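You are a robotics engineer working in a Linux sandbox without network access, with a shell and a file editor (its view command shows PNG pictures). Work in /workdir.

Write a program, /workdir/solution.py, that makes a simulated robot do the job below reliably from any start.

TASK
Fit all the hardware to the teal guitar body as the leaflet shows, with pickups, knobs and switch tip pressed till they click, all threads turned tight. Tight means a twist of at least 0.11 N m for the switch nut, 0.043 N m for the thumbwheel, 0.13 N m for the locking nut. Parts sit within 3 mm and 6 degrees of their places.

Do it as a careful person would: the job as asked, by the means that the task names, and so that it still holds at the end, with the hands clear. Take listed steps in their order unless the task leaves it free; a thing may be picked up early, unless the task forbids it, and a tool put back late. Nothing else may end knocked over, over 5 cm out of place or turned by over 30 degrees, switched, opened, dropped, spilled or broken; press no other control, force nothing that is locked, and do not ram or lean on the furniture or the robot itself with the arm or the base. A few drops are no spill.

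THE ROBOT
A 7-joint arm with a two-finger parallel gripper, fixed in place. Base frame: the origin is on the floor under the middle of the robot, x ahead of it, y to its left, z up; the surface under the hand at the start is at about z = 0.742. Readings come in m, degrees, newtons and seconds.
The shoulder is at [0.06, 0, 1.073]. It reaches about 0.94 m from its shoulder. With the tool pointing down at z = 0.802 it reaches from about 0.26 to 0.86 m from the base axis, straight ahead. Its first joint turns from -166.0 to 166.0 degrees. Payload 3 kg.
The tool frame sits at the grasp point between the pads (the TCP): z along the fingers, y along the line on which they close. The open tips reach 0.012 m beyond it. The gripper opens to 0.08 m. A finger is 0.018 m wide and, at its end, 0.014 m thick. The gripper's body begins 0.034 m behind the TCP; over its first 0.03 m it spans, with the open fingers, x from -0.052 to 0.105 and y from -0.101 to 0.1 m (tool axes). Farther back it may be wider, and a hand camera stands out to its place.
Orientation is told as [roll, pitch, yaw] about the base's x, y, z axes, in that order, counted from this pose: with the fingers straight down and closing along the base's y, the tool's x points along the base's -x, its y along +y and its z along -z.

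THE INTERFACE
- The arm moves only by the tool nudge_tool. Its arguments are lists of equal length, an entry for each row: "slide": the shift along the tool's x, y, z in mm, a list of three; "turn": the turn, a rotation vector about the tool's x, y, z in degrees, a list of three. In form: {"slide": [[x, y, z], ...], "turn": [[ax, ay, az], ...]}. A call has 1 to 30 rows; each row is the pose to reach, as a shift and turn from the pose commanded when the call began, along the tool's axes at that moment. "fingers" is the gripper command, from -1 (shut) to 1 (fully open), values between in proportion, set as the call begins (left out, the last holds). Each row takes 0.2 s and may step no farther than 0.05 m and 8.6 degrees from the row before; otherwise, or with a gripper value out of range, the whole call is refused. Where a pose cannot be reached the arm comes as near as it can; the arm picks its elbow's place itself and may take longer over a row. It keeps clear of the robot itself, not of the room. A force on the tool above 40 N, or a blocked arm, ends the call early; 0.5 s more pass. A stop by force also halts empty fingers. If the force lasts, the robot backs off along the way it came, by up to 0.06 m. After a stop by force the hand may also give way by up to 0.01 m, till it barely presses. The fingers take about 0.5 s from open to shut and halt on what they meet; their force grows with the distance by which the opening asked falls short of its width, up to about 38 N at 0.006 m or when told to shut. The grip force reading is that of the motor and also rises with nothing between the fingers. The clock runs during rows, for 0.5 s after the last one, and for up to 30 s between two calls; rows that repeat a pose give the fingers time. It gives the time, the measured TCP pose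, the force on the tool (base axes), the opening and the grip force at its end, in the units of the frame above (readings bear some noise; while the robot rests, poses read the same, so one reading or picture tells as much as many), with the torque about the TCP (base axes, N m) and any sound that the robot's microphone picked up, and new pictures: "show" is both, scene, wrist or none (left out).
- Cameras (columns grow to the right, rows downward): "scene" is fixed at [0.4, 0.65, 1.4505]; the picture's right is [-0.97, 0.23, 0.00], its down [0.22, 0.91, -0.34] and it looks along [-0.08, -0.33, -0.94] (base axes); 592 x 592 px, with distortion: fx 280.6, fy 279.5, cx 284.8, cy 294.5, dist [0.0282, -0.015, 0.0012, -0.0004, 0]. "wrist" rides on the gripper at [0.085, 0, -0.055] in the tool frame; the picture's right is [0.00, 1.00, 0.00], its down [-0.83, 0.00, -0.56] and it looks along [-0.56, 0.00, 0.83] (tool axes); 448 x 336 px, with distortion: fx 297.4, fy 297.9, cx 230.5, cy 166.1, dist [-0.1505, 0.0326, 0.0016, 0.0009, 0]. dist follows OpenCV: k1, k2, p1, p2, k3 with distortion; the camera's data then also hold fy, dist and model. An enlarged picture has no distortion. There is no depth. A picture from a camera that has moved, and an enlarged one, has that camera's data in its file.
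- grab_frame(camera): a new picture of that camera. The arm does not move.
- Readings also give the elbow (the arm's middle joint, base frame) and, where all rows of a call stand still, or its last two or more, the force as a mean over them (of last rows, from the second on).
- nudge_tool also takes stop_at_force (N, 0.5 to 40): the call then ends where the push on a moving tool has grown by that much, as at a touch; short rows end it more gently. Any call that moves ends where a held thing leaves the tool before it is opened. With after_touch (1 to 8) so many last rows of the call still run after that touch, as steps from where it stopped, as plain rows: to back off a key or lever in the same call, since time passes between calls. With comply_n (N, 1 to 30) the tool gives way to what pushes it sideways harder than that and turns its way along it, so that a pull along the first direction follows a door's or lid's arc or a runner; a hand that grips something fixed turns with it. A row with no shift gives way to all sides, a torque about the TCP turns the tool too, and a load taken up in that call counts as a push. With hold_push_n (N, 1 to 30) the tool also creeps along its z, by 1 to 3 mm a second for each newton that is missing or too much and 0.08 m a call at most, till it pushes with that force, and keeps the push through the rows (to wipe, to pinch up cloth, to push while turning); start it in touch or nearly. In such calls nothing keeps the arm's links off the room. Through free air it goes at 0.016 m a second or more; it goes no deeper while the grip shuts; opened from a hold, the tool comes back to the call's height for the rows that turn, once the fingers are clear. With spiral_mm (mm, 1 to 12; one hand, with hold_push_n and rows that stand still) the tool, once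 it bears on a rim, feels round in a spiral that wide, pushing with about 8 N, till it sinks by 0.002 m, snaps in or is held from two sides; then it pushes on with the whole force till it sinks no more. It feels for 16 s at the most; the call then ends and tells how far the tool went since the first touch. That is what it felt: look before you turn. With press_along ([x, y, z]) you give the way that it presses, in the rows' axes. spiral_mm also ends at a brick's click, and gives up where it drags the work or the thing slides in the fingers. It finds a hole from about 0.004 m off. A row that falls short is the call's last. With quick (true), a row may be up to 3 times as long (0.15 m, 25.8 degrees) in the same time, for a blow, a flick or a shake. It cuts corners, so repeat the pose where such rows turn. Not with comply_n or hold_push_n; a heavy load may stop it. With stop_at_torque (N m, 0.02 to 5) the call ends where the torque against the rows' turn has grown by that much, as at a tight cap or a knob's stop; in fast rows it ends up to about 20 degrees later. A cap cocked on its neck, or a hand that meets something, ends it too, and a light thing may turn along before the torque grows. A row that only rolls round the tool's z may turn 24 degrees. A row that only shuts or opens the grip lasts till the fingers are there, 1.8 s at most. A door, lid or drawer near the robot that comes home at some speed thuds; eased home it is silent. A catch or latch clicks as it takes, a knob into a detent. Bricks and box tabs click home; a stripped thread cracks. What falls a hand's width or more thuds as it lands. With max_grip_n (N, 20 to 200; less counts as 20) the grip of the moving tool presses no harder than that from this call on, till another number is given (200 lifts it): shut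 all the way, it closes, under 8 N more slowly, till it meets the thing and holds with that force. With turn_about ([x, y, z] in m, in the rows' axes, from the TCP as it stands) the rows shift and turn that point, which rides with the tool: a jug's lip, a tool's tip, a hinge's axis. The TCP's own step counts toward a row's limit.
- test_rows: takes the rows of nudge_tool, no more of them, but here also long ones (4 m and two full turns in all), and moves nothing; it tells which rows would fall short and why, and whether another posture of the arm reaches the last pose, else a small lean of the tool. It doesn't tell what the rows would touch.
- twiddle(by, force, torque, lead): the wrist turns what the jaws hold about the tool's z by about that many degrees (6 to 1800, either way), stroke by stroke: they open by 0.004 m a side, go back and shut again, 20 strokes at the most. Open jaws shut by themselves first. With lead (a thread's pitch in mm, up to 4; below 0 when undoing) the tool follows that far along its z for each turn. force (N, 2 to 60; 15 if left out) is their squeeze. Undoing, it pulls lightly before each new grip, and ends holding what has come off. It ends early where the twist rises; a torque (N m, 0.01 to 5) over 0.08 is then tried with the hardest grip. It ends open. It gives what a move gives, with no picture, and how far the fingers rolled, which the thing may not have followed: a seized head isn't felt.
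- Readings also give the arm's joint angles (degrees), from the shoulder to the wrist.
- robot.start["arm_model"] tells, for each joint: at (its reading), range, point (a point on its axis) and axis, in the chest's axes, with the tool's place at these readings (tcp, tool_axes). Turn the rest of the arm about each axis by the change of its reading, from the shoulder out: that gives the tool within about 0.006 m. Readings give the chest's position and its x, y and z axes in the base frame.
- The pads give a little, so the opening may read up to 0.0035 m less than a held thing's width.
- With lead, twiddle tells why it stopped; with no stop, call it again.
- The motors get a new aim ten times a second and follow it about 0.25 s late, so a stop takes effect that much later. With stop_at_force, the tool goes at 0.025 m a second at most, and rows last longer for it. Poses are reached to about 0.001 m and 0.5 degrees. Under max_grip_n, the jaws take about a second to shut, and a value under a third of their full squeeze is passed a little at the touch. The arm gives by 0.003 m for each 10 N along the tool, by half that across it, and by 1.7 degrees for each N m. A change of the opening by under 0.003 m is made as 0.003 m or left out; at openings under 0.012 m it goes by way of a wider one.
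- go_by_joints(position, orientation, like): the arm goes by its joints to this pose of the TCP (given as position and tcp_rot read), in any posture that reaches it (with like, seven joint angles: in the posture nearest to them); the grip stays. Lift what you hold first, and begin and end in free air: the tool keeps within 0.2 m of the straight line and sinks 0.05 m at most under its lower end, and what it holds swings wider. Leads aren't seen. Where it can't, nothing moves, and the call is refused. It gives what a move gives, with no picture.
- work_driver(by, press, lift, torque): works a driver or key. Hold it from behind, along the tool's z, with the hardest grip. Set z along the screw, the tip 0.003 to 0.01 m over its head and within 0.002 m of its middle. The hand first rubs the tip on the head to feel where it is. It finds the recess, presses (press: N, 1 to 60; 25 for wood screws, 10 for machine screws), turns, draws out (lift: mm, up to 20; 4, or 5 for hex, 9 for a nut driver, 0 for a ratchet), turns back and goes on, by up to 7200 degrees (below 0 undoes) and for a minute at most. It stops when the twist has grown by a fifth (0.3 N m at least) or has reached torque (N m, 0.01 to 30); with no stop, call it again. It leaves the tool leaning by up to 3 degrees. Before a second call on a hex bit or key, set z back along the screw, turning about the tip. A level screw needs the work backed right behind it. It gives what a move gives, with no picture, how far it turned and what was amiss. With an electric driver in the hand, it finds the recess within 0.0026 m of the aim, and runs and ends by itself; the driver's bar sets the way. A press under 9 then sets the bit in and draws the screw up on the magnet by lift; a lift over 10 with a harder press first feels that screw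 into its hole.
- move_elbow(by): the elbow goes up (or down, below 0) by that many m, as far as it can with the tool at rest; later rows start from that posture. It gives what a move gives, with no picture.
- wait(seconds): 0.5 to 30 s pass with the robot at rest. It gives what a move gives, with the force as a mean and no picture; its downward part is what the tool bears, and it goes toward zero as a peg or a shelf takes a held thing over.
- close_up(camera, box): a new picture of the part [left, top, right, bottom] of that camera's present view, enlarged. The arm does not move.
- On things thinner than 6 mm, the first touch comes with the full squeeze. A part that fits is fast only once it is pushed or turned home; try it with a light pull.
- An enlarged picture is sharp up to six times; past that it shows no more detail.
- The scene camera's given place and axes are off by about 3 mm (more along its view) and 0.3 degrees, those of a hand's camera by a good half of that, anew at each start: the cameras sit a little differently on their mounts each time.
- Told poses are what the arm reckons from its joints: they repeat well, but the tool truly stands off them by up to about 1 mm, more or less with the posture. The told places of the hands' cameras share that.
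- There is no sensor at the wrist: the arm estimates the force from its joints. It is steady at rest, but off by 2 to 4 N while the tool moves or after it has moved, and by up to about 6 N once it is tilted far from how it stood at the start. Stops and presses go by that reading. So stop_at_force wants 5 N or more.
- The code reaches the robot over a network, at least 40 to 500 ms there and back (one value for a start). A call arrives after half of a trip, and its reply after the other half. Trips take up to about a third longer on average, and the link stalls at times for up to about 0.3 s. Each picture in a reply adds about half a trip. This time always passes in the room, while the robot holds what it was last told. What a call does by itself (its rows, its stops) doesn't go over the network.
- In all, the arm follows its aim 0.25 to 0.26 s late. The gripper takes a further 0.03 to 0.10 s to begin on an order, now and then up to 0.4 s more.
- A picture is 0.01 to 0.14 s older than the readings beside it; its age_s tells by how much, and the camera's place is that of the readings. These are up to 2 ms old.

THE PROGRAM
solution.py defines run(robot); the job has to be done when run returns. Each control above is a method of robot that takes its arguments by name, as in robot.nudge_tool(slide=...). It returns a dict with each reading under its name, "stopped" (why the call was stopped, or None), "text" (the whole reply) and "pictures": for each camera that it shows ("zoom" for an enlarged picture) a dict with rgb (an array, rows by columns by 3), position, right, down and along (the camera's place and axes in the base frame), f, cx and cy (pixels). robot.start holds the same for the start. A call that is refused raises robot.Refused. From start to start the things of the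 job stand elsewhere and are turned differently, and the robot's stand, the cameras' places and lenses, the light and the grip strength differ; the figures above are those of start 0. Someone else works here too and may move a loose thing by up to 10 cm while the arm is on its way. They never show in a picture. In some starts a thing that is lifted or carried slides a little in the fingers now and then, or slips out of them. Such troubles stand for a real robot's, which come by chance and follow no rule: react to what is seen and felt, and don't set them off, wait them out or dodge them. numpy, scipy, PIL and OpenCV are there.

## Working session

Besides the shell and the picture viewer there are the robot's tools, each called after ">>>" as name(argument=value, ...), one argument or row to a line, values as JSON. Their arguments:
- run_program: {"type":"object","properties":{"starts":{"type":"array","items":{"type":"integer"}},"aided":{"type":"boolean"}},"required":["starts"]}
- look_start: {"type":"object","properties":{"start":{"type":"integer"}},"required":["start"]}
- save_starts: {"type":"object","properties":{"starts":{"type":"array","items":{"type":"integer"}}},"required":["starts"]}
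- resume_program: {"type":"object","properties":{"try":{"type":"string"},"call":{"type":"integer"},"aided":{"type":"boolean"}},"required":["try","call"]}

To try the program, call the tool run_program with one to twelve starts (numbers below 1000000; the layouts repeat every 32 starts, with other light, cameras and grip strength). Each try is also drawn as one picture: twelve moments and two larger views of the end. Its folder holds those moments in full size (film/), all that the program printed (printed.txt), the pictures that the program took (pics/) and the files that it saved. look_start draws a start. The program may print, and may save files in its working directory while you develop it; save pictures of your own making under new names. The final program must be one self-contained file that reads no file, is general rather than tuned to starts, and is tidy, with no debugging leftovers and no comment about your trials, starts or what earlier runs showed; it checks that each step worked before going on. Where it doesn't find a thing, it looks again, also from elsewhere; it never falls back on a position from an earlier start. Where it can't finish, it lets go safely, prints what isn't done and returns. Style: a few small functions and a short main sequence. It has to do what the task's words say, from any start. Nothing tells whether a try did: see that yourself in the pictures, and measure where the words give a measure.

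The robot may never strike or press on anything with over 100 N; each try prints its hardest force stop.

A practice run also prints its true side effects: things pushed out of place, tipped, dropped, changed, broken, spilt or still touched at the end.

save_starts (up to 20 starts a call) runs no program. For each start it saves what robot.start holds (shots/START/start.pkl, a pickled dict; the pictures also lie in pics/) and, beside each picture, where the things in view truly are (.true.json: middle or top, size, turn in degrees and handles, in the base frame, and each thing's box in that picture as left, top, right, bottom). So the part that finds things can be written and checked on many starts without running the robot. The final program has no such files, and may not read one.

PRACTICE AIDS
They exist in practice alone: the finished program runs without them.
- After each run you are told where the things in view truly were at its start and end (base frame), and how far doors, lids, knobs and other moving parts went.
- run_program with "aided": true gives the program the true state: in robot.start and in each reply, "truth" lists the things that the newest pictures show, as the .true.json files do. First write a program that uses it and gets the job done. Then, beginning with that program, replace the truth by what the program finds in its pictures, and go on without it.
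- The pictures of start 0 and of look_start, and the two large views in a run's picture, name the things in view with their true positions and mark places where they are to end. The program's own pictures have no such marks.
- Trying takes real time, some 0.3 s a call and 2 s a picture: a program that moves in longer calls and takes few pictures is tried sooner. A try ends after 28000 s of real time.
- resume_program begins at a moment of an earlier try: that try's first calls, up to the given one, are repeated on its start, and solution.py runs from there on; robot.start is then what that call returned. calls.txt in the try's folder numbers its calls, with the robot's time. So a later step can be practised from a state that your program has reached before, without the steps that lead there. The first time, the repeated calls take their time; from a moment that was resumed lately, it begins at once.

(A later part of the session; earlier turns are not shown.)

```bash
cd /workdir; python3 -c "
import json,pickle,collections
for i in (5,23,30):
    th={}
    for cam in ('scene','wrist'):
        for t in json.load(open(f'shots/{i}/pics/000_{cam}.true.json'))['things']:
            th[(t['name'],tuple(t['centre']))]=t
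    print(i)
    for t in th.values(): print('  ',t)
"
```

```text
5
   {'name': 'small pickup ring', 'centre': [0.097, 0.521, 0.757], 'size': [0.044, 0.084, 0.005], 'yaw': 45.0, 'tilt': 0, 'foot_top_z': [0.755, 0.76]}
   {'name': 'large pickup ring', 'centre': [0.145, 0.569, 0.757], 'size': [0.049, 0.101, 0.005], 'yaw': 45.0, 'tilt': 0, 'foot_top_z': [0.755, 0.76], 'box': [291, -21, 376, 31]}
   {'name': 'bridge', 'centre': [0.719, 0.25, 0.752], 'size': [0.013, 0.088, 0.013], 'yaw': 166.0, 'tilt': 8, 'foot_top_z': [0.74, 0.764], 'box': [113, 298, 153, 306]}
   {'name': 'tailpiece', 'centre': [0.637, 0.196, 0.762], 'size': [0.018, 0.102, 0.015], 'yaw': 28.0, 'tilt': 9, 'foot_top_z': [0.746, 0.778]}
   {'name': 'spacer', 'centre': [0.8, 0.329, 0.745], 'size': [0.015, 0.015, 0.01], 'yaw': -81.0, 'tilt': 0, 'foot_top_z': [0.74, 0.75], 'box': [170, 316, 177, 323]}
   {'name': 'neck pickup', 'centre': [0.231, 0.778, 0.753], 'size': [0.03, 0.068, 0.026], 'yaw': 96.0, 'tilt': 0, 'foot_top_z': [0.74, 0.766], 'box': [467, 78, 472, 94]}
   {'name': 'bridge pickup', 'centre': [0.308, 0.748, 0.753], 'size': [0.035, 0.085, 0.026], 'yaw': 120.0, 'tilt': 0, 'foot_top_z': [0.74, 0.766], 'box': [427, 89, 469, 158]}
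   {'name': 'switch tip', 'centre': [0.327, 0.693, 0.745], 'size': [0.01, 0.01, 0.017], 'yaw': 126.0, 'tilt': 90, 'foot_top_z': [0.74, 0.75], 'box': [398, 128, 413, 141]}
   {'name': 'locking nut', 'centre': [0.548, 0.146, 0.755], 'size': [0.018, 0.018, 0.014], 'yaw': 129.0, 'tilt': 0, 'foot_top_z': [0.748, 0.762], 'box': [48, 241, 62, 254]}
   {'name': 'thumbwheel', 'centre': [0.519, 0.191, 0.758], 'size': [0.019, 0.019, 0.006], 'yaw': -45.0, 'tilt': 0, 'foot_top_z': [0.755, 0.761], 'box': [67, 234, 79, 244]}
   {'name': 'locking nut', 'centre': [0.587, 0.123, 0.755], 'size': [0.018, 0.018, 0.014], 'yaw': -45.0, 'tilt': 0, 'foot_top_z': [0.748, 0.762], 'box': [45, 255, 59, 267]}
   {'name': 'volume knob', 'centre': [0.494, 0.141, 0.755], 'size': [0.025, 0.025, 0.014], 'yaw': -45.0, 'tilt': 0, 'foot_top_z': [0.748, 0.762], 'box': [32, 218, 51, 235]}
   {'name': 'tone knob', 'centre': [0.474, 0.089, 0.755], 'size': [0.025, 0.025, 0.014], 'yaw': 56.0, 'tilt': 0, 'foot_top_z': [0.748, 0.762], 'box': [1, 208, 20, 225]}
   {'name': 'volume knob', 'centre': [0.409, 0.079, 0.747], 'size': [0.025, 0.025, 0.014], 'yaw': -134.0, 'tilt': 0, 'foot_top_z': [0.74, 0.754], 'box': [-12, 173, 1, 191]}
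   {'name': 'tone knob', 'centre': [0.521, 0.017, 0.753], 'size': [0.025, 0.025, 0.014], 'yaw': 52.0, 'tilt': 31, 'foot_top_z': [0.739, 0.766], 'box': [-11, 229, -2, 240]}
   {'name': 'guitar body', 'centre': [0.36, 0.373, 0.777], 'size': [0.396, 0.295, 0.07], 'yaw': -45.0, 'tilt': 0, 'foot_top_z': [0.742, 0.812], 'box': [27, -20, 318, 270]}
23
   {'name': 'small pickup ring', 'centre': [0.127, 0.579, 0.757], 'size': [0.044, 0.084, 0.005], 'yaw': 44.0, 'tilt': 0, 'foot_top_z': [0.755, 0.76], 'box': [264, -22, 347, 55]}
   {'name': 'large pickup ring', 'centre': [0.176, 0.626, 0.757], 'size': [0.049, 0.101, 0.005], 'yaw': 44.0, 'tilt': 0, 'foot_top_z': [0.755, 0.76], 'box': [292, 12, 384, 100]}
   {'name': 'bridge', 'centre': [0.744, 0.336, 0.75], 'size': [0.013, 0.088, 0.013], 'yaw': 136.0, 'tilt': 5, 'foot_top_z': [0.74, 0.761], 'box': [148, 297, 180, 313]}
   {'name': 'tailpiece', 'centre': [0.658, 0.262, 0.762], 'size': [0.018, 0.102, 0.015], 'yaw': 45.0, 'tilt': 0, 'foot_top_z': [0.755, 0.77], 'box': [114, 276, 141, 300]}
   {'name': 'spacer', 'centre': [0.481, 0.078, 0.745], 'size': [0.015, 0.015, 0.01], 'yaw': 175.0, 'tilt': 0, 'foot_top_z': [0.74, 0.75], 'box': [13, 219, 24, 229]}
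   {'name': 'neck pickup', 'centre': [0.358, 0.776, 0.753], 'size': [0.03, 0.068, 0.026], 'yaw': 131.0, 'tilt': 0, 'foot_top_z': [0.74, 0.766], 'box': [385, 153, 423, 197]}
   {'name': 'bridge pickup', 'centre': [0.227, 0.675, 0.761], 'size': [0.035, 0.085, 0.026], 'yaw': 44.0, 'tilt': 0, 'foot_top_z': [0.748, 0.774], 'box': [331, 65, 405, 131]}
   {'name': 'switch nut', 'centre': [0.094, 0.54, 0.758], 'size': [0.019, 0.019, 0.007], 'yaw': -46.0, 'tilt': 0, 'foot_top_z': [0.755, 0.762], 'box': [263, -22, 282, -7]}
   {'name': 'switch tip', 'centre': [0.108, 0.449, 0.745], 'size': [0.01, 0.01, 0.017], 'yaw': -22.0, 'tilt': 90, 'foot_top_z': [0.74, 0.75], 'box': [184, -13, 197, 5]}
   {'name': 'locking nut', 'centre': [0.518, 0.119, 0.755], 'size': [0.018, 0.018, 0.014], 'yaw': 46.0, 'tilt': 0, 'foot_top_z': [0.748, 0.762], 'box': [35, 235, 48, 248]}
   {'name': 'locking nut', 'centre': [0.728, 0.24, 0.755], 'size': [0.018, 0.018, 0.014], 'yaw': 43.0, 'tilt': 0, 'foot_top_z': [0.748, 0.762], 'box': [118, 298, 128, 308]}
   {'name': 'volume knob', 'centre': [0.615, 0.101, 0.752], 'size': [0.025, 0.025, 0.014], 'yaw': -154.0, 'tilt': 85, 'foot_top_z': [0.735, 0.769], 'box': [45, 264, 59, 277]}
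   {'name': 'tone knob', 'centre': [0.573, 0.069, 0.753], 'size': [0.025, 0.025, 0.014], 'yaw': 16.0, 'tilt': 31, 'foot_top_z': [0.737, 0.768], 'box': [24, 251, 38, 264]}
   {'name': 'volume knob', 'centre': [0.518, 0.038, 0.747], 'size': [0.025, 0.025, 0.014], 'yaw': -22.0, 'tilt': 0, 'foot_top_z': [0.74, 0.754], 'box': [1, 229, 17, 244]}
   {'name': 'tone knob', 'centre': [0.573, 0.162, 0.755], 'size': [0.025, 0.025, 0.014], 'yaw': -144.0, 'tilt': 0, 'foot_top_z': [0.748, 0.762]}
   {'name': 'parts board', 'centre': [0.185, 0.635, 0.749], 'size': [0.14, 0.304, 0.019], 'yaw': -46.0, 'tilt': 0, 'foot_top_z': [0.74, 0.759], 'box': [217, -22, 435, 165]}
30
   {'name': 'small pickup ring', 'centre': [0.026, 0.592, 0.757], 'size': [0.044, 0.084, 0.005], 'yaw': 45.0, 'tilt': 0, 'foot_top_z': [0.755, 0.76], 'box': [252, -22, 311, 9]}
   {'name': 'large pickup ring', 'centre': [0.074, 0.64, 0.757], 'size': [0.049, 0.101, 0.005], 'yaw': 45.0, 'tilt': 0, 'foot_top_z': [0.755, 0.76], 'box': [285, -22, 387, 63]}
   {'name': 'switch washer', 'centre': [-0.042, 0.588, 0.756], 'size': [0.033, 0.033, 0.002], 'yaw': -45.0, 'tilt': 0, 'foot_top_z': [0.755, 0.757]}
   {'name': 'bridge', 'centre': [0.666, 0.284, 0.746], 'size': [0.013, 0.088, 0.013], 'yaw': 152.0, 'tilt': 90, 'foot_top_z': [0.74, 0.753], 'box': [116, 297, 145, 308]}
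   {'name': 'tailpiece', 'centre': [0.581, 0.199, 0.753], 'size': [0.018, 0.102, 0.015], 'yaw': 10.0, 'tilt': 7, 'foot_top_z': [0.74, 0.766]}
   {'name': 'neck pickup', 'centre': [0.094, 0.802, 0.757], 'size': [0.03, 0.068, 0.026], 'yaw': -129.0, 'tilt': 7, 'foot_top_z': [0.74, 0.775], 'box': [422, 7, 471, 72]}
   {'name': 'bridge pickup', 'centre': [0.227, 0.806, 0.753], 'size': [0.035, 0.085, 0.026], 'yaw': 35.0, 'tilt': 0, 'foot_top_z': [0.74, 0.766], 'box': [391, 106, 459, 161]}
   {'name': 'locking nut', 'centre': [0.511, 0.252, 0.755], 'size': [0.018, 0.018, 0.014], 'yaw': -102.0, 'tilt': 0, 'foot_top_z': [0.748, 0.762]}
   {'name': 'locking nut', 'centre': [0.47, 0.194, 0.755], 'size': [0.018, 0.018, 0.014], 'yaw': -24.0, 'tilt': 0, 'foot_top_z': [0.748, 0.762], 'box': [51, 241, 64, 254]}
   {'name': 'volume knob', 'centre': [0.506, 0.165, 0.755], 'size': [0.025, 0.025, 0.014], 'yaw': 96.0, 'tilt': 0, 'foot_top_z': [0.748, 0.762], 'box': [43, 253, 59, 267]}
   {'name': 'tone knob', 'centre': [0.432, 0.165, 0.755], 'size': [0.025, 0.025, 0.014], 'yaw': -177.0, 'tilt': 0, 'foot_top_z': [0.748, 0.762], 'box': [28, 226, 45, 241]}
   {'name': 'volume knob', 'centre': [0.431, 0.095, 0.755], 'size': [0.025, 0.025, 0.014], 'yaw': -99.0, 'tilt': 0, 'foot_top_z': [0.748, 0.762], 'box': [-4, 224, 13, 239]}
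   {'name': 'tone knob', 'centre': [0.48, 0.119, 0.753], 'size': [0.025, 0.025, 0.014], 'yaw': -67.0, 'tilt': 37, 'foot_top_z': [0.738, 0.768], 'box': [18, 242, 34, 255]}
   {'name': 'parts board', 'centre': [0.083, 0.648, 0.749], 'size': [0.14, 0.304, 0.019], 'yaw': -45.0, 'tilt': 0, 'foot_top_z': [0.74, 0.759], 'box': [213, -22, 445, 141]}
   {'name': 'guitar body', 'centre': [0.289, 0.444, 0.777], 'size': [0.396, 0.295, 0.07], 'yaw': -45.0, 'tilt': 0, 'foot_top_z': [0.742, 0.812], 'box': [47, 15, 310, 271]}
   {'name': 'leaflet', 'centre': [0.462, 0.618, 0.882], 'size': [0.42, 0.155, 0.283], 'yaw': -45.0, 'tilt': 0, 'foot_top_z': [0.74, 1.023], 'box': [175, 149, 474, 355]}
```

View /workdir/runs/003_start1/pics/000_scene.png

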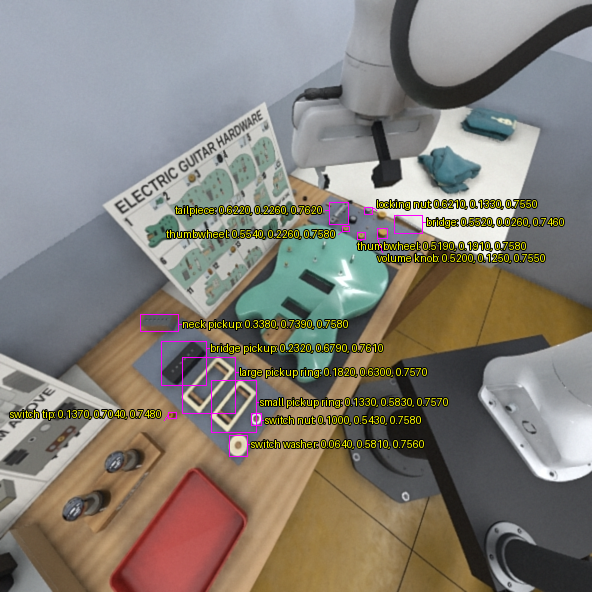

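```bash
cd /workdir; mkdir -p dev; cat > dev/base.py <<'EOF'
import numpy as np, cv2, pickle, time
from scipy.spatial.transform import Rotation as Rot
R0=np.diag([-1.,1.,-1.])
def rot(rpy): return Rot.from_euler('xyz',rpy,degrees=True).as_matrix()@R0
class Arm:
    def __init__(s,robot):
        s.r=robot; s.last=robot.start
        s.p=np.array(robot.start['position']); s.R=rot(robot.start['tcp_rot'])
    def rows(s,p,R,step=0.045,ang=8.0):
        d=s.R.T@(np.array(p)-s.p); w=Rot.from_matrix(s.R.T@R).as_rotvec(degrees=True)
        n=int(max(1,np.ceil(np.linalg.norm(d)/step),np.ceil(np.linalg.norm(w)/ang)))
        return d,w,n
    def go(s,p,R=None,step=0.045,ang=8.0,hold=0,**kw):
        R=s.R if R is None else R
        while True:
            d,w,n=s.rows(p,R,step,ang)
            m=min(n,30-hold)
            ks=list(range(1,m+1))+[m]*hold
            o=s.r.nudge_tool(slide=[(d*k/n*1000).tolist() for k in ks],turn=[(w*k/n).tolist() for k in ks],**kw)
            s.last=o
            if o['stopped']:
                print('STOP',o['stopped']); s.p=np.array(o['position']); s.R=rot(o['tcp_rot']); return o
            s.p=s.p+s.R@d*m/n; s.R=s.R@Rot.from_rotvec(w*m/n,degrees=True).as_matrix()
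            if m==n: return o
def save(name,o):
    pickle.dump(o,open(name+'.pkl','wb'))
EOF
cat dev/base.py > solution.py; cat >> solution.py <<'EOF'
def run(robot):
    a=Arm(robot)
    def look(name,p,R,boxes=()):
        o=a.go(p,R,hold=2,show='wrist'); print(name,o['text']); save(name,o)
        for i,b in enumerate(boxes):
            z=robot.close_up(camera='wrist',box=list(b)); save(f'{name}_z{i}',z)
            if i==0: print(z['text'],{k:v if k!='rgb' else v.shape for k,v in z['pictures']['zoom'].items()})
    B=[(x,y,x+120,y+100) for y in (20,110,200) for x in (40,140,240,330)]
    Rl=Rot.from_euler('z',45,degrees=True).as_matrix()@Rot.from_euler('y',-25,degrees=True).as_matrix()@R0
    look('leaf',[0.36,0.445,1.0],Rl,B)
    Rd=Rot.from_euler('z',45,degrees=True).as_matrix()@Rot.from_euler('y',30,degrees=True).as_matrix()@R0
    Q=[(x,y,x+224,y+168) for y in (0,130) for x in (0,224)]
    look('body',[0.40,0.484,1.03],Rd,Q)
    look('right',[0.62,0.26,0.95],Rd,Q)
    a.go([0.40,0.484,1.0])
    look('left',[0.19,0.69,0.95],Rd,Q)
EOF
```

```text
(no output)
```

>>> run_program(
  starts=[0],
  aided=true,
)

```text
start 0: the program crashed; ended at 4 s after 5 calls; force stops 0; side effects: none; picture: runs/004_start0/film.png
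truly, at the start (base frame, m): small pickup ring middle [0.097, 0.592, 0.757], turned 45.0 degrees; large pickup ring middle [0.145, 0.64, 0.757], turned 45.0 degrees; switch washer middle [0.028, 0.588, 0.756], turned -45.0 degrees; bridge middle [0.706, 0.36, 0.751], turned -19.0 degrees; tailpiece middle [0.687, 0.257, 0.755], turned -135.0 degrees; spacer middle [0.47, 0.095, 0.745], turned 143.0 degrees; spacer middle [0.711, 0.288, 0.753], turned 55.0 degrees; neck pickup middle [0.189, 0.792, 0.76], turned 95.0 degrees; bridge pickup middle [0.194, 0.689, 0.761], turned 45.0 degrees; switch nut middle [0.065, 0.552, 0.758], turned -45.0 degrees; switch tip middle [0.015, 0.647, 0.745], turned 134.0 degrees; thumbwheel middle [0.554, 0.297, 0.758], turned -45.0 degrees; locking nut middle [0.578, 0.223, 0.755], turned -2.0 degrees; thumbwheel middle [0.519, 0.262, 0.758], turned -45.0 degrees; locking nut middle [0.554, 0.131, 0.755], turned 61.0 degrees; volume knob middle [0.512, 0.15, 0.755], turned 38.0 degrees
truly, at the end (base frame, m): small pickup ring middle [0.097, 0.592, 0.757], turned 45.0 degrees; large pickup ring middle [0.145, 0.64, 0.757], turned 45.0 degrees; switch washer middle [0.028, 0.588, 0.756], turned -45.0 degrees; bridge middle [0.706, 0.36, 0.751], turned -19.0 degrees; tailpiece middle [0.687, 0.257, 0.755], turned -135.0 degrees; spacer middle [0.47, 0.095, 0.745], turned 143.0 degrees; spacer middle [0.711, 0.288, 0.753], turned 55.0 degrees; neck pickup middle [0.189, 0.792, 0.76], turned 95.0 degrees; bridge pickup middle [0.194, 0.689, 0.761], turned 45.0 degrees; switch nut middle [0.065, 0.552, 0.758], turned -45.0 degrees; switch tip middle [0.015, 0.647, 0.745], turned 134.0 degrees; thumbwheel middle [0.554, 0.297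, 0.758], turned -45.0 degrees; locking nut middle [0.578, 0.223, 0.755], turned -2.0 degrees; thumbwheel middle [0.519, 0.262, 0.758], turned -45.0 degrees; locking nut middle [0.554, 0.131, 0.755], turned 61.0 degrees; volume knob middle [0.512, 0.15, 0.755], turned 38.0 degrees
leaf time_s: 2.4
position: [0.3602, 0.4442, 0.9998]
tcp_rot: [0.0, -25.2, 45.1]
ft_force: [1.1, -1.5, 1.3]
mean force: [1.39, -1.38, 1.28]
wrist_torque: [-0.03, 0.24, -0.03]
grip_width: 0.0799
gripper_force: 0.1
joint angles: [63.5, -3.9, -8.5, 143.7, -17.6, 16.0, 25.7]
elbow: [0.0981, 0.0482, 1.3941]
joints allow a turn about the tool's z of: [90.0, -240.0]
chest position: [-0.0001, -0.0, 1.073]
chest axes: [[1.0, 0.0, 0.0], [0.0, 1.0, 0.0], [0.0, 0.0, 1.0]]
2.86 times; it has an f, cx and cy of its own {'position': array([0.2896, 0.3722, 1.0145]), 'right': array([-0.7081,  0.7062, -0.0011]), 'down': array([0.3592, 0.3615, 0.8604]), 'along': array([ 0.6081,  0.6088, -0.5096]), 'f': 849.1, 'cx': 629.7, 'cy': 465.9, 'age_s': 0.037, 'rgb': (333, 448, 3)}
Traceback (most recent call last):
  File "solution.py", line 36, in run
    look('leaf',[0.36,0.445,1.0],Rl,B)
    ~~~~^^^^^^^^^^^^^^^^^^^^^^^^^^^^^^
  File "solution.py", line 32, in look
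    z=robot.close_up(camera='wrist',box=list(b)); save(f'{name}_z{i}',z)
Refused: 450 is not a number from 0 to 448
```

```bash
cd /workdir; sed -i 's/for x in (40,140,240,330)/for x in (20,120,220,320)/' solution.py; ls runs/004_start0 runs/004_start0/pics; cat runs/004_start0/calls.txt
```

```text
runs/004_start0:
calls.txt
film
film.png
leaf.pkl
leaf_z0.pkl
leaf_z1.pkl
leaf_z2.pkl
pics
printed.txt
solution.py

runs/004_start0/pics:
000_scene.json
000_scene.png
000_wrist.json
000_wrist.png
001_wrist.json
001_wrist.png
002_zoom.json
002_zoom.png
003_zoom.json
003_zoom.png
004_zoom.json
004_zoom.png
1 2.4 s nudge_tool
2 2.8 s close_up
3 3.0 s close_up
4 3.4 s close_up
```

>>> run_program(
  starts=[0],
  aided=true,
)

```text
start 0: the program ran to its end; ended at 20 s after 29 calls; force stops 0; side effects: none; picture: runs/005_start0/film.png
truly, at the start (base frame, m): small pickup ring middle [0.097, 0.592, 0.757], turned 45.0 degrees; large pickup ring middle [0.145, 0.64, 0.757], turned 45.0 degrees; switch washer middle [0.028, 0.588, 0.756], turned -45.0 degrees; bridge middle [0.706, 0.36, 0.751], turned -19.0 degrees; tailpiece middle [0.687, 0.257, 0.755], turned -135.0 degrees; spacer middle [0.47, 0.095, 0.745], turned 143.0 degrees; spacer middle [0.711, 0.288, 0.753], turned 55.0 degrees; neck pickup middle [0.189, 0.792, 0.76], turned 95.0 degrees; bridge pickup middle [0.194, 0.689, 0.761], turned 45.0 degrees; switch nut middle [0.065, 0.552, 0.758], turned -45.0 degrees; switch tip middle [0.015, 0.647, 0.745], turned 134.0 degrees; thumbwheel middle [0.554, 0.297, 0.758], turned -45.0 degrees; locking nut middle [0.578, 0.223, 0.755], turned -2.0 degrees; thumbwheel middle [0.519, 0.262, 0.758], turned -45.0 degrees; locking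 nut middle [0.554, 0.131, 0.755], turned 61.0 degrees; volume knob middle [0.512, 0.15, 0.755], turned 38.0 degrees
truly, at the end (base frame, m): small pickup ring middle [0.097, 0.592, 0.757], turned 45.0 degrees; large pickup ring middle [0.145, 0.64, 0.757], turned 45.0 degrees; switch washer middle [0.028, 0.588, 0.756], turned -45.0 degrees; bridge middle [0.706, 0.36, 0.751], turned -19.0 degrees; tailpiece middle [0.687, 0.257, 0.755], turned -135.0 degrees; spacer middle [0.47, 0.095, 0.745], turned 143.0 degrees; spacer middle [0.711, 0.288, 0.753], turned 55.0 degrees; neck pickup middle [0.189, 0.792, 0.76], turned 95.0 degrees; bridge pickup middle [0.194, 0.689, 0.761], turned 45.0 degrees; switch nut middle [0.065, 0.552, 0.758], turned -45.0 degrees; switch tip middle [0.015, 0.647, 0.745], turned 134.0 degrees; thumbwheel middle [0.554, 0.297, 0.758], turned -45.0 degrees; locking nut middle [0.578, 0.223, 0.755], turned -2.0 degrees; thumbwheel middle [0.519, 0.262, 0.758], turned -45.0 degrees; locking nut middle [0.554, 0.131, 0.755], turned 61.0 degrees; volume knob middle [0.512, 0.15, 0.755], turned 38.0 degrees
right': array([-0.7081,  0.7062, -0.0011]), 'down': array([0.3592, 0.3615, 0.8604]), 'along': array([ 0.6081,  0.6088, -0.5096]), 'f': 833.2, 'cx': 687.6, 'cy': 464.2, 'age_s': 0.027, 'rgb': (333, 448, 3)}
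body time_s: 8.8
position: [0.3993, 0.4837, 1.0299]
tcp_rot: [0.2, 30.0, 45.3]
ft_force: [0.5, 0.8, -1.6]
mean force: [0.05, 0.42, -1.01]
wrist_torque: [-0.14, 0.12, -0.12]
grip_width: 0.0799
gripper_force: 0.1
joint angles: [61.6, 29.9, -10.8, 80.5, 8.5, 100.0, 4.8]
elbow: [0.182, 0.1929, 1.3061]
joints allow a turn about the tool's z of: [120.0, -250.0]
chest position: [-0.0001, -0.0, 1.073]
chest axes: [[1.0, 0.0, 0.0], [0.0, 1.0, 0.0], [0.0, 0.0, 1.0]]
1.70 times; it has an f, cx and cy of its own {'position': array([0.3673, 0.4499, 1.121 ]), 'right': array([-0.7097,  0.7045,  0.0025]), 'down': array([0.7027, 0.7076, 0.0731]), 'along': array([ 0.0498,  0.0537, -0.9974]), 'f': 506.4, 'cx': 458.0, 'cy': 329.4, 'age_s': 0.033, 'rgb': (333, 448, 3)}
right time_s: 12.8
position: [0.6198, 0.2594, 0.9499]
tcp_rot: [0.2, 30.0, 45.3]
ft_force: [-0.3, 0.7, -0.3]
mean force: [0.45, 0.24, -0.16]
wrist_torque: [-0.01, 0.07, 0.04]
grip_width: 0.0799
gripper_force: 0.0
joint angles: [42.3, 39.2, -19.8, 79.5, 1.9, 91.4, -22.1]
elbow: [0.271, 0.1542, 1.2689]
joints allow a turn about the tool's z of: [170.0, -200.0]
chest position: [-0.0001, -0.0, 1.073]
chest axes: [[1.0, -0.0001, 0.0], [0.0001, 1.0, 0.0], [0.0, 0.0, 1.0]]
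1.70 times; it has an f, cx and cy of its own {'position': array([0.588 , 0.2254, 1.0412]), 'right': array([-0.71  ,  0.7042,  0.003 ]), 'down': array([0.7025, 0.708 , 0.073 ]), 'along': array([ 0.0493,  0.0539, -0.9973]), 'f': 506.4, 'cx': 458.0, 'cy': 329.4, 'age_s': 0.041, 'rgb': (333, 448, 3)}
left time_s: 19.0
position: [0.1899, 0.69, 0.9493]
tcp_rot: [0.0, 29.9, 45.0]
ft_force: [0.0, 0.0, -0.5]
mean force: [-0.56, 0.19, 0.06]
wrist_torque: [-0.02, 0.18, 0.07]
grip_width: 0.0799
gripper_force: 0.2
joint angles: [74.7, 62.1, -0.2, 37.4, 15.0, 106.6, 30.5]
elbow: [0.144, 0.3071, 1.148]
joints allow a turn about the tool's z of: [90.0, -250.0]
chest position: [-0.0001, -0.0, 1.073]
chest axes: [[1.0, 0.0001, 0.0], [-0.0001, 1.0, 0.0], [0.0, 0.0, 1.0]]
1.70 times; it has an f, cx and cy of its own {'position': array([0.1577, 0.6562, 1.0404]), 'right': array([-0.7084,  0.7058, -0.001 ]), 'down': array([0.7039, 0.7064, 0.0746]), 'along': array([ 0.0533,  0.052 , -0.9972]), 'f': 506.4, 'cx': 458.0, 'cy': 329.4, 'age_s': 0.048, 'rgb': (333, 448, 3)}
```

```bash
cd /workdir; python3 -c "
import cv2,pickle,numpy as np
def im(n,k='zoom'): return pickle.load(open(f'runs/005_start0/{n}.pkl','rb'))['pictures'][k]['rgb'][...,::-1]
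cv2.imwrite('v/leaf.png',cv2.resize(im('leaf','wrist'),None,fx=2,fy=2,interpolation=cv2.INTER_CUBIC))
cv2.imwrite('v/leafz.png',np.vstack([np.hstack([im(f'leaf_z{r*4+c}') for c in range(4)]) for r in range(3)]))
for n in ('body','right','left'):
    cv2.imwrite(f'v/{n}.png',np.vstack([np.hstack([im(f'{n}_z{r*2+c}') for c in range(2)]) for r in range(2)]))
"
```

```text
(no output)
```

View /workdir/v/leafz.png

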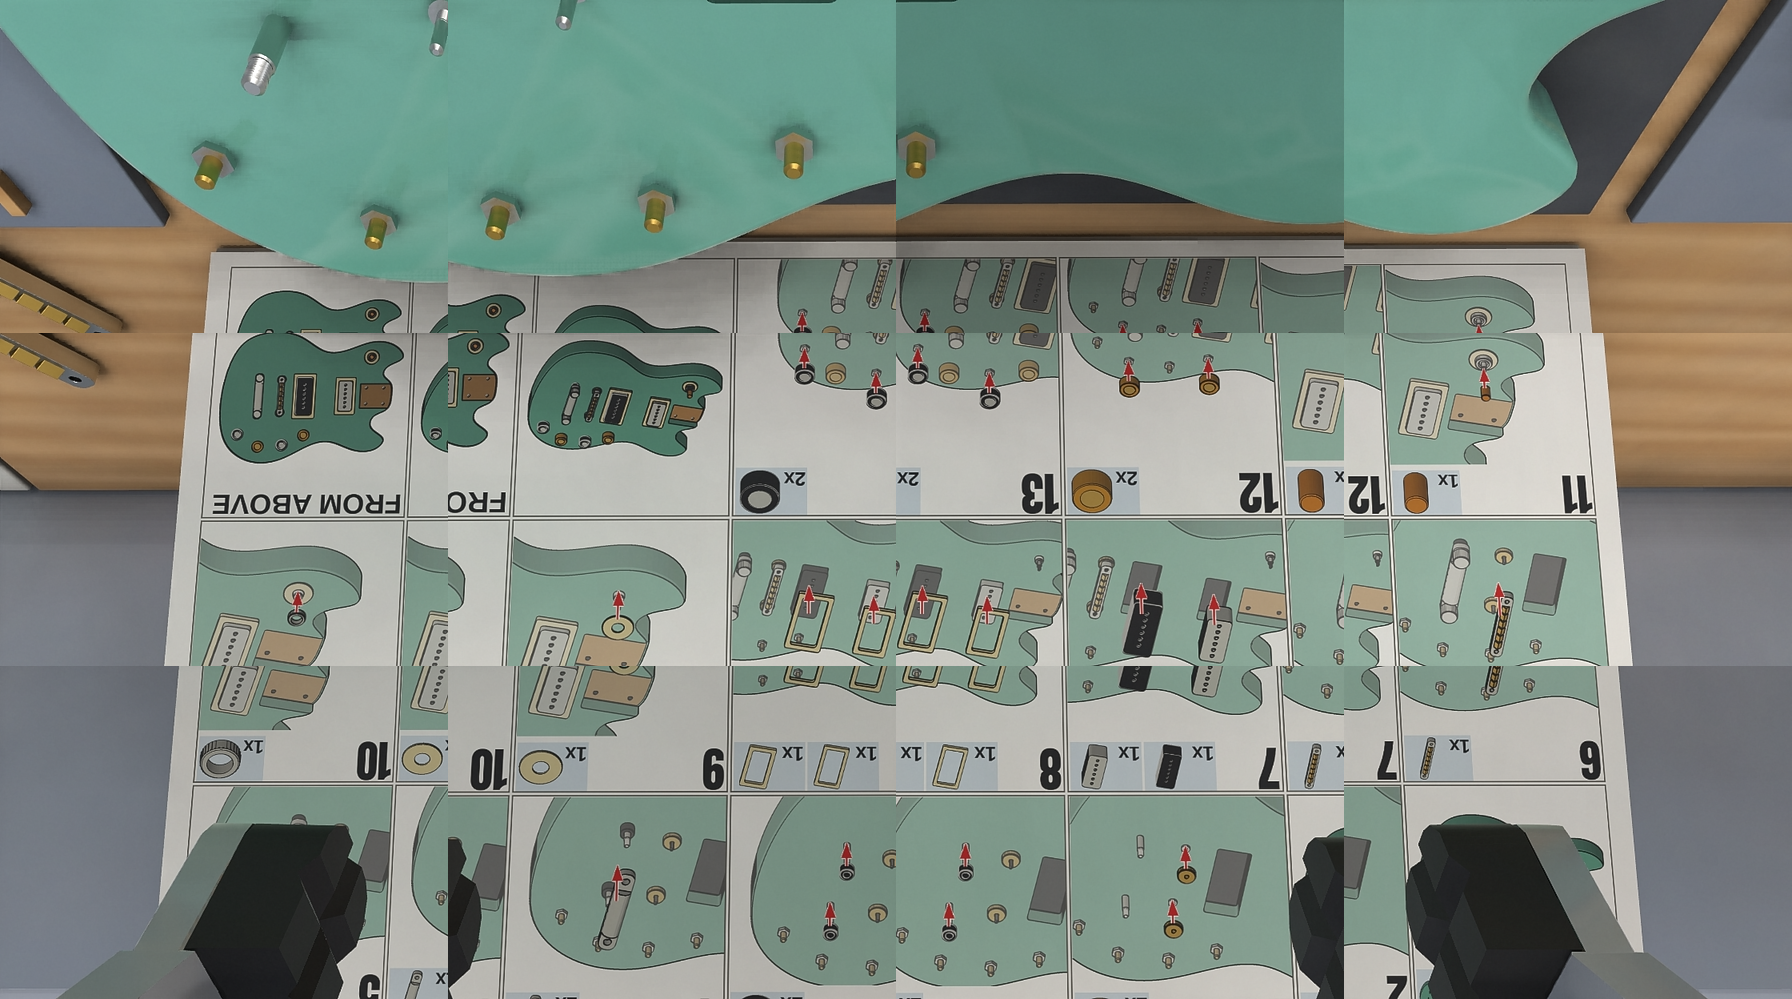

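View /workdir/v/leaf.png

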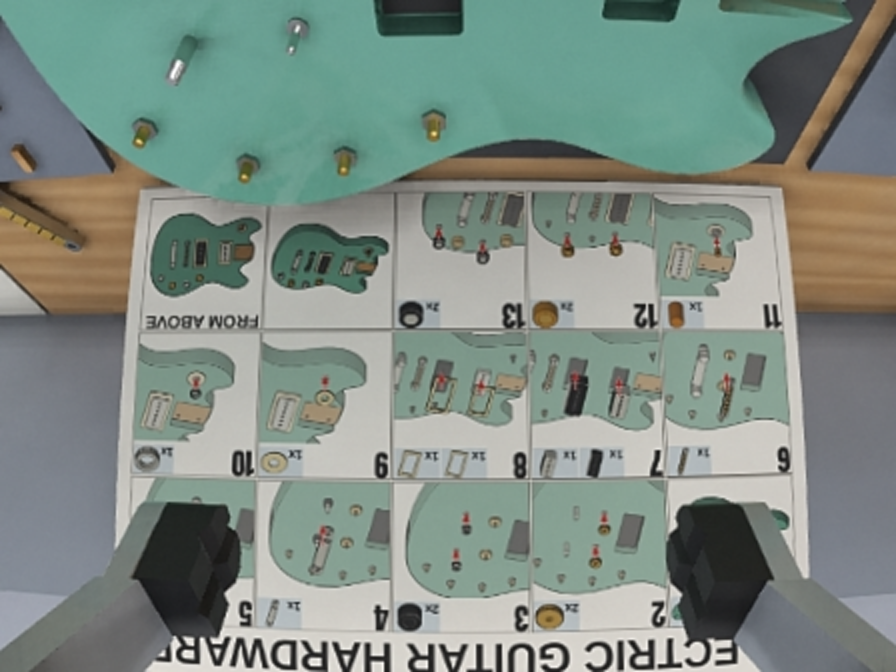

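View /workdir/v/body.png

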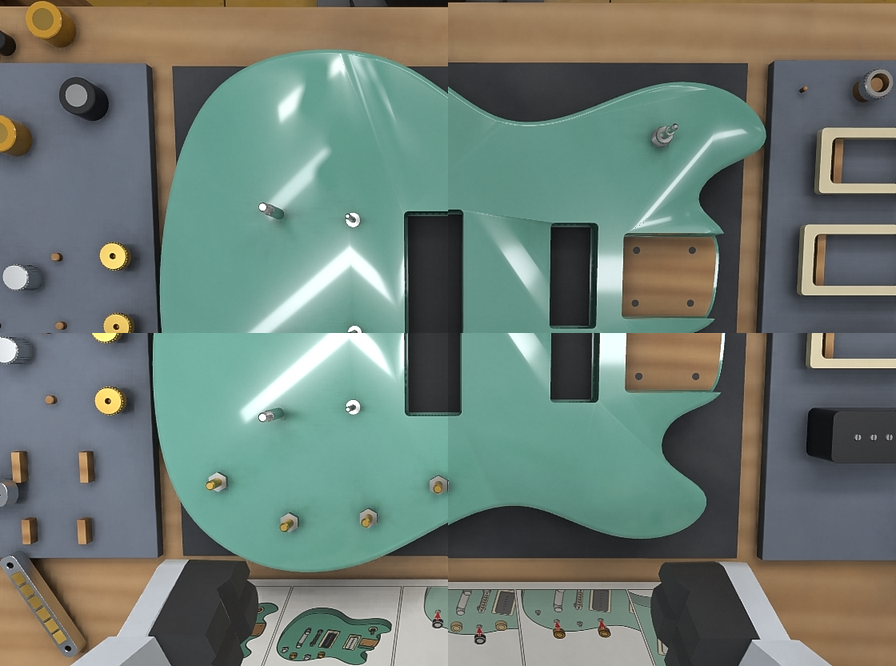

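View /workdir/v/right.png

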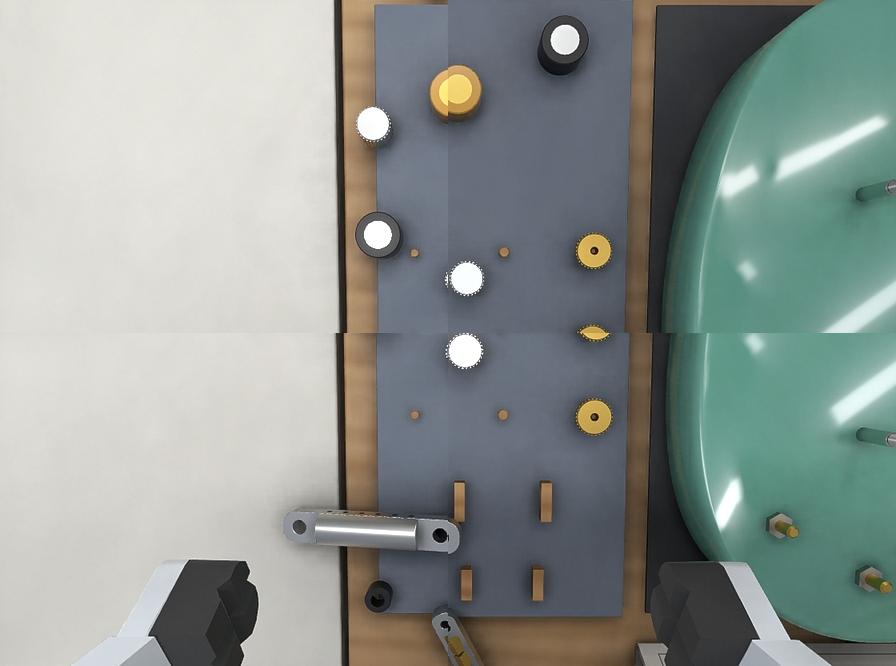

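View /workdir/v/left.png

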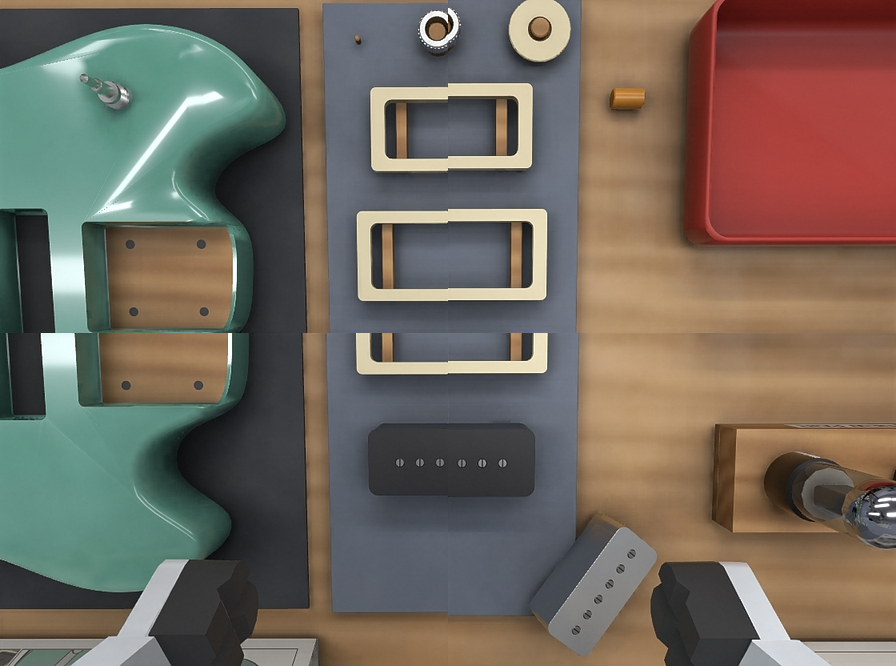

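```bash
cd /workdir; cat dev/base.py > solution.py; cat >> solution.py <<'EOF'
def campose(target,dist,yaw,elev):
    """tool pose so the camera looks at target from dist with the view elev degrees below horizontal"""
    R=Rot.from_euler('z',yaw,degrees=True).as_matrix()@Rot.from_euler('y',elev-55.83,degrees=True).as_matrix()@R0
    al=R@np.array([-0.5618,0,0.8273]); c=np.array(target)-al*dist
    return c-R@np.array([0.085,0,-0.055]),R
def proj(c,P):
    d=np.array(P)-c['position']; z=d@c['along']; x=d@c['right']/z; y=d@c['down']/z
    k=c['dist']; r=x*x+y*y; s=1+k[0]*r+k[1]*r*r
    return c['cx']+c['f']*x*s,c['cy']+c['fy']*y*s,z
def run(robot):
    a=Arm(robot)
    def look(name,p,R,boxes=()):
        o=a.go(p,R,hold=2,show='wrist'); save(name,o)
        for i,b in enumerate(boxes):
            z=robot.close_up(camera='wrist',box=list(b)); save(f'{name}_z{i}',z)
        return o
    def zooms(name,o,pts):
        c=o['pictures']['wrist']
        for i,(P,w) in enumerate(pts):
            u,v,z=proj(c,P); h=w*c['f']/z/2
            b=[max(0,u-h),max(0,v-h*.75),min(448,u+h),min(336,v+h*.75)]
            try:
                zz=robot.close_up(camera='wrist',box=[float(x) for x in b]); save(f'{name}_z{i}',zz); print(name,i,b,zz['text'])
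            except robot.Refused as e: print(name,i,b,e)
    B=[(x,y,x+84,y+76) for y in (92,164) for x in (58,125,190,258,322)]
    Rl=Rot.from_euler('z',45,degrees=True).as_matrix()@Rot.from_euler('y',-25,degrees=True).as_matrix()@R0
    look('leaf',[0.36,0.445,1.0],Rl,B)
    Rl=Rot.from_euler('z',45,degrees=True).as_matrix()@Rot.from_euler('y',-40,degrees=True).as_matrix()@R0
    B=[(x,y,x+92,y+84) for y in (155,) for x in (50,120,188,258,322)]
    look('leaf2',[0.36,0.445,1.0],Rl,B)
    p,R=campose([0.45,0.40,0.79],0.24,45,35)
    o=look('side',p,R,[(x,y,x+112,y+84) for y in (90,160) for x in (56,168,280)])
    p,R=campose([0.59,0.24,0.755],0.22,45,45)
    o=look('rs',p,R)
    zooms('rs',o,[([0.554,0.297,0.758],0.05),([0.578,0.223,0.755],0.05),([0.687,0.257,0.755],0.11),([0.706,0.36,0.751],0.1),([0.711,0.288,0.753],0.05),([0.519,0.262,0.758],0.05)])
    a.go([0.40,0.484,1.0])
    p,R=campose([0.09,0.6,0.755],0.24,70,45)
    o=look('ls',p,R)
    zooms('ls',o,[([0.097,0.592,0.757],0.1),([0.028,0.588,0.756],0.05),([0.065,0.552,0.758],0.05),([0.015,0.647,0.745],0.05),([0.194,0.689,0.761],0.1),([0.189,0.792,0.76],0.1),([0.195,0.472,0.80],0.06)])
EOF
```

```text
(no output)
```

>>> run_program(
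  starts=[0],
  aided=true,
)

```text
start 0: the program ran to its end; ended at 25 s after 40 calls; force stops 0; side effects: none; picture: runs/006_start0/film.png
truly, at the start (base frame, m): small pickup ring middle [0.097, 0.592, 0.757], turned 45.0 degrees; large pickup ring middle [0.145, 0.64, 0.757], turned 45.0 degrees; switch washer middle [0.028, 0.588, 0.756], turned -45.0 degrees; bridge middle [0.706, 0.36, 0.751], turned -19.0 degrees; tailpiece middle [0.687, 0.257, 0.755], turned -135.0 degrees; spacer middle [0.47, 0.095, 0.745], turned 143.0 degrees; spacer middle [0.711, 0.288, 0.753], turned 55.0 degrees; neck pickup middle [0.189, 0.792, 0.76], turned 95.0 degrees; bridge pickup middle [0.194, 0.689, 0.761], turned 45.0 degrees; switch nut middle [0.065, 0.552, 0.758], turned -45.0 degrees; switch tip middle [0.015, 0.647, 0.745], turned 134.0 degrees; thumbwheel middle [0.554, 0.297, 0.758], turned -45.0 degrees; locking nut middle [0.578, 0.223, 0.755], turned -2.0 degrees; thumbwheel middle [0.519, 0.262, 0.758], turned -45.0 degrees; locking nut middle [0.554, 0.131, 0.755], turned 61.0 degrees; volume knob middle [0.512, 0.15, 0.755], turned 38.0 degrees
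truly, at the end (base frame, m): small pickup ring middle [0.097, 0.592, 0.757], turned 45.0 degrees; large pickup ring middle [0.145, 0.64, 0.757], turned 45.0 degrees; switch washer middle [0.028, 0.588, 0.756], turned -45.0 degrees; bridge middle [0.706, 0.36, 0.751], turned -19.0 degrees; tailpiece middle [0.687, 0.257, 0.755], turned -135.0 degrees; spacer middle [0.47, 0.095, 0.745], turned 143.0 degrees; spacer middle [0.711, 0.288, 0.753], turned 55.0 degrees; neck pickup middle [0.189, 0.792, 0.76], turned 95.0 degrees; bridge pickup middle [0.194, 0.689, 0.761], turned 45.0 degrees; switch nut middle [0.065, 0.552, 0.758], turned -45.0 degrees; switch tip middle [0.015, 0.647, 0.745], turned 134.0 degrees; thumbwheel middle [0.554, 0.297, 0.758], turned -45.0 degrees; locking nut middle [0.578, 0.223, 0.755], turned -2.0 degrees; thumbwheel middle [0.519, 0.262, 0.758], turned -45.0 degrees; locking nut middle [0.554, 0.131, 0.755], turned 61.0 degrees; volume knob middle [0.512, 0.15, 0.755], turned 38.0 degrees
rs 0 [np.float64(283.52169120591907), np.float64(157.86331636012437), np.float64(348.2432325413739), np.float64(206.40447236171548)] 6.64 times; it has an f, cx and cy of its own
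rs 1 [np.float64(190.93593295976828), np.float64(118.3063116984192), np.float64(262.7959509977443), np.float64(172.20132522690122)] 6.14 times; it has an f, cx and cy of its own
rs 2 [np.float64(113.21460071979527), np.float64(182.6136153866833), np.float64(230.7847125098737), np.float64(270.7911992292421)] 3.60 times; it has an f, cx and cy of its own
rs 3 [np.float64(190.53544990680948), np.float64(232.41235880785607), np.float64(277.5076897657191), np.float64(297.64153870203825)] 4.83 times; it has an f, cx and cy of its own
rs 4 [np.float64(158.20739786937497), np.float64(227.68531013506805), np.float64(206.62758900441622), np.float64(264.000453486349)] 8.70 times; it has an f, cx and cy of its own
rs 5 [np.float64(292.2764478747756), np.float64(103.65215570512629), np.float64(368.5964620568511), np.float64(160.89216634168292)] 5.50 times; it has an f, cx and cy of its own
ls 0 [np.float64(156.0672808241272), np.float64(115.93895260065167), np.float64(281.96295936394733), np.float64(210.36071150551678)] 3.48 times; it has an f, cx and cy of its own
ls 1 [np.float64(269.69977586008247), np.float64(109.78012480230402), np.float64(338.01060972404593), np.float64(161.01325020027664)] 6.31 times; it has an f, cx and cy of its own
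ls 2 [np.float64(204.0881320521584), np.float64(85.30334734453471), np.float64(277.9814969199531), np.float64(140.72337099538078)] 5.88 times; it has an f, cx and cy of its own
ls 3 [np.float64(299.0985963551735), np.float64(150.92026200234278), np.float64(355.9511814253941), np.float64(193.55970080500822)] 7.49 times; it has an f, cx and cy of its own
ls 4 [np.float64(123.42630331076586), np.float64(212.2015738693827), np.float64(216.0159757391523), np.float64(281.6438281906726)] 4.49 times; it has an f, cx and cy of its own
ls 5 [np.float64(172.37737902848667), np.float64(253.33611147969066), np.float64(248.7962027988933), np.float64(310.6502293074956)] 5.35 times; it has an f, cx and cy of its own
ls 6 [0, np.float64(72.9071893301442), np.float64(39.17524683723224), np.float64(162.3572967498111)] 3.30 times; it has an f, cx and cy of its own
```

```bash
cd /workdir; cat > dev/mont.py <<'EOF'
import cv2,pickle,numpy as np
def im(run,n):
    p=pickle.load(open(f'runs/{run}/{n}.pkl','rb'))['pictures']
    return list(p.values())[-1]['rgb'][...,::-1]
def mont(ims,cols,out,flip=False,scale=1):
    h=max(i.shape[0] for i in ims); w=max(i.shape[1] for i in ims)
    rows=(len(ims)+cols-1)//cols
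    M=np.zeros((rows*h,cols*w,3),np.uint8)
    for k,i in enumerate(ims):
        if flip: i=i[::-1,::-1]
        if i.ndim==2: i=np.dstack([i]*3)
        M[k//cols*h:k//cols*h+i.shape[0],k%cols*w:k%cols*w+i.shape[1]]=i
    if scale!=1: M=cv2.resize(M,None,fx=scale,fy=scale,interpolation=cv2.INTER_AREA if scale<1 else cv2.INTER_CUBIC)
    cv2.imwrite(out,M)
EOF
python3 -c "
import sys; sys.path.insert(0,'dev')
from mont import *
r='006_start0'
mont([im(r,f'leaf2_z{i}') for i in (4,3,2,1,0)]+[im(r,f'leaf_z{i}') for i in (9,8,7,6,5,4,3,2,1,0)],4,'v/a.png',True)
mont([im(r,f'rs_z{i}') for i in range(6)]+[im(r,f'ls_z{i}') for i in range(6)],4,'v/b.png',True)
mont([im(r,f'side_z{i}') for i in range(6)][::-1],3,'v/c.png',True)
"
```

```text
(no output)
```

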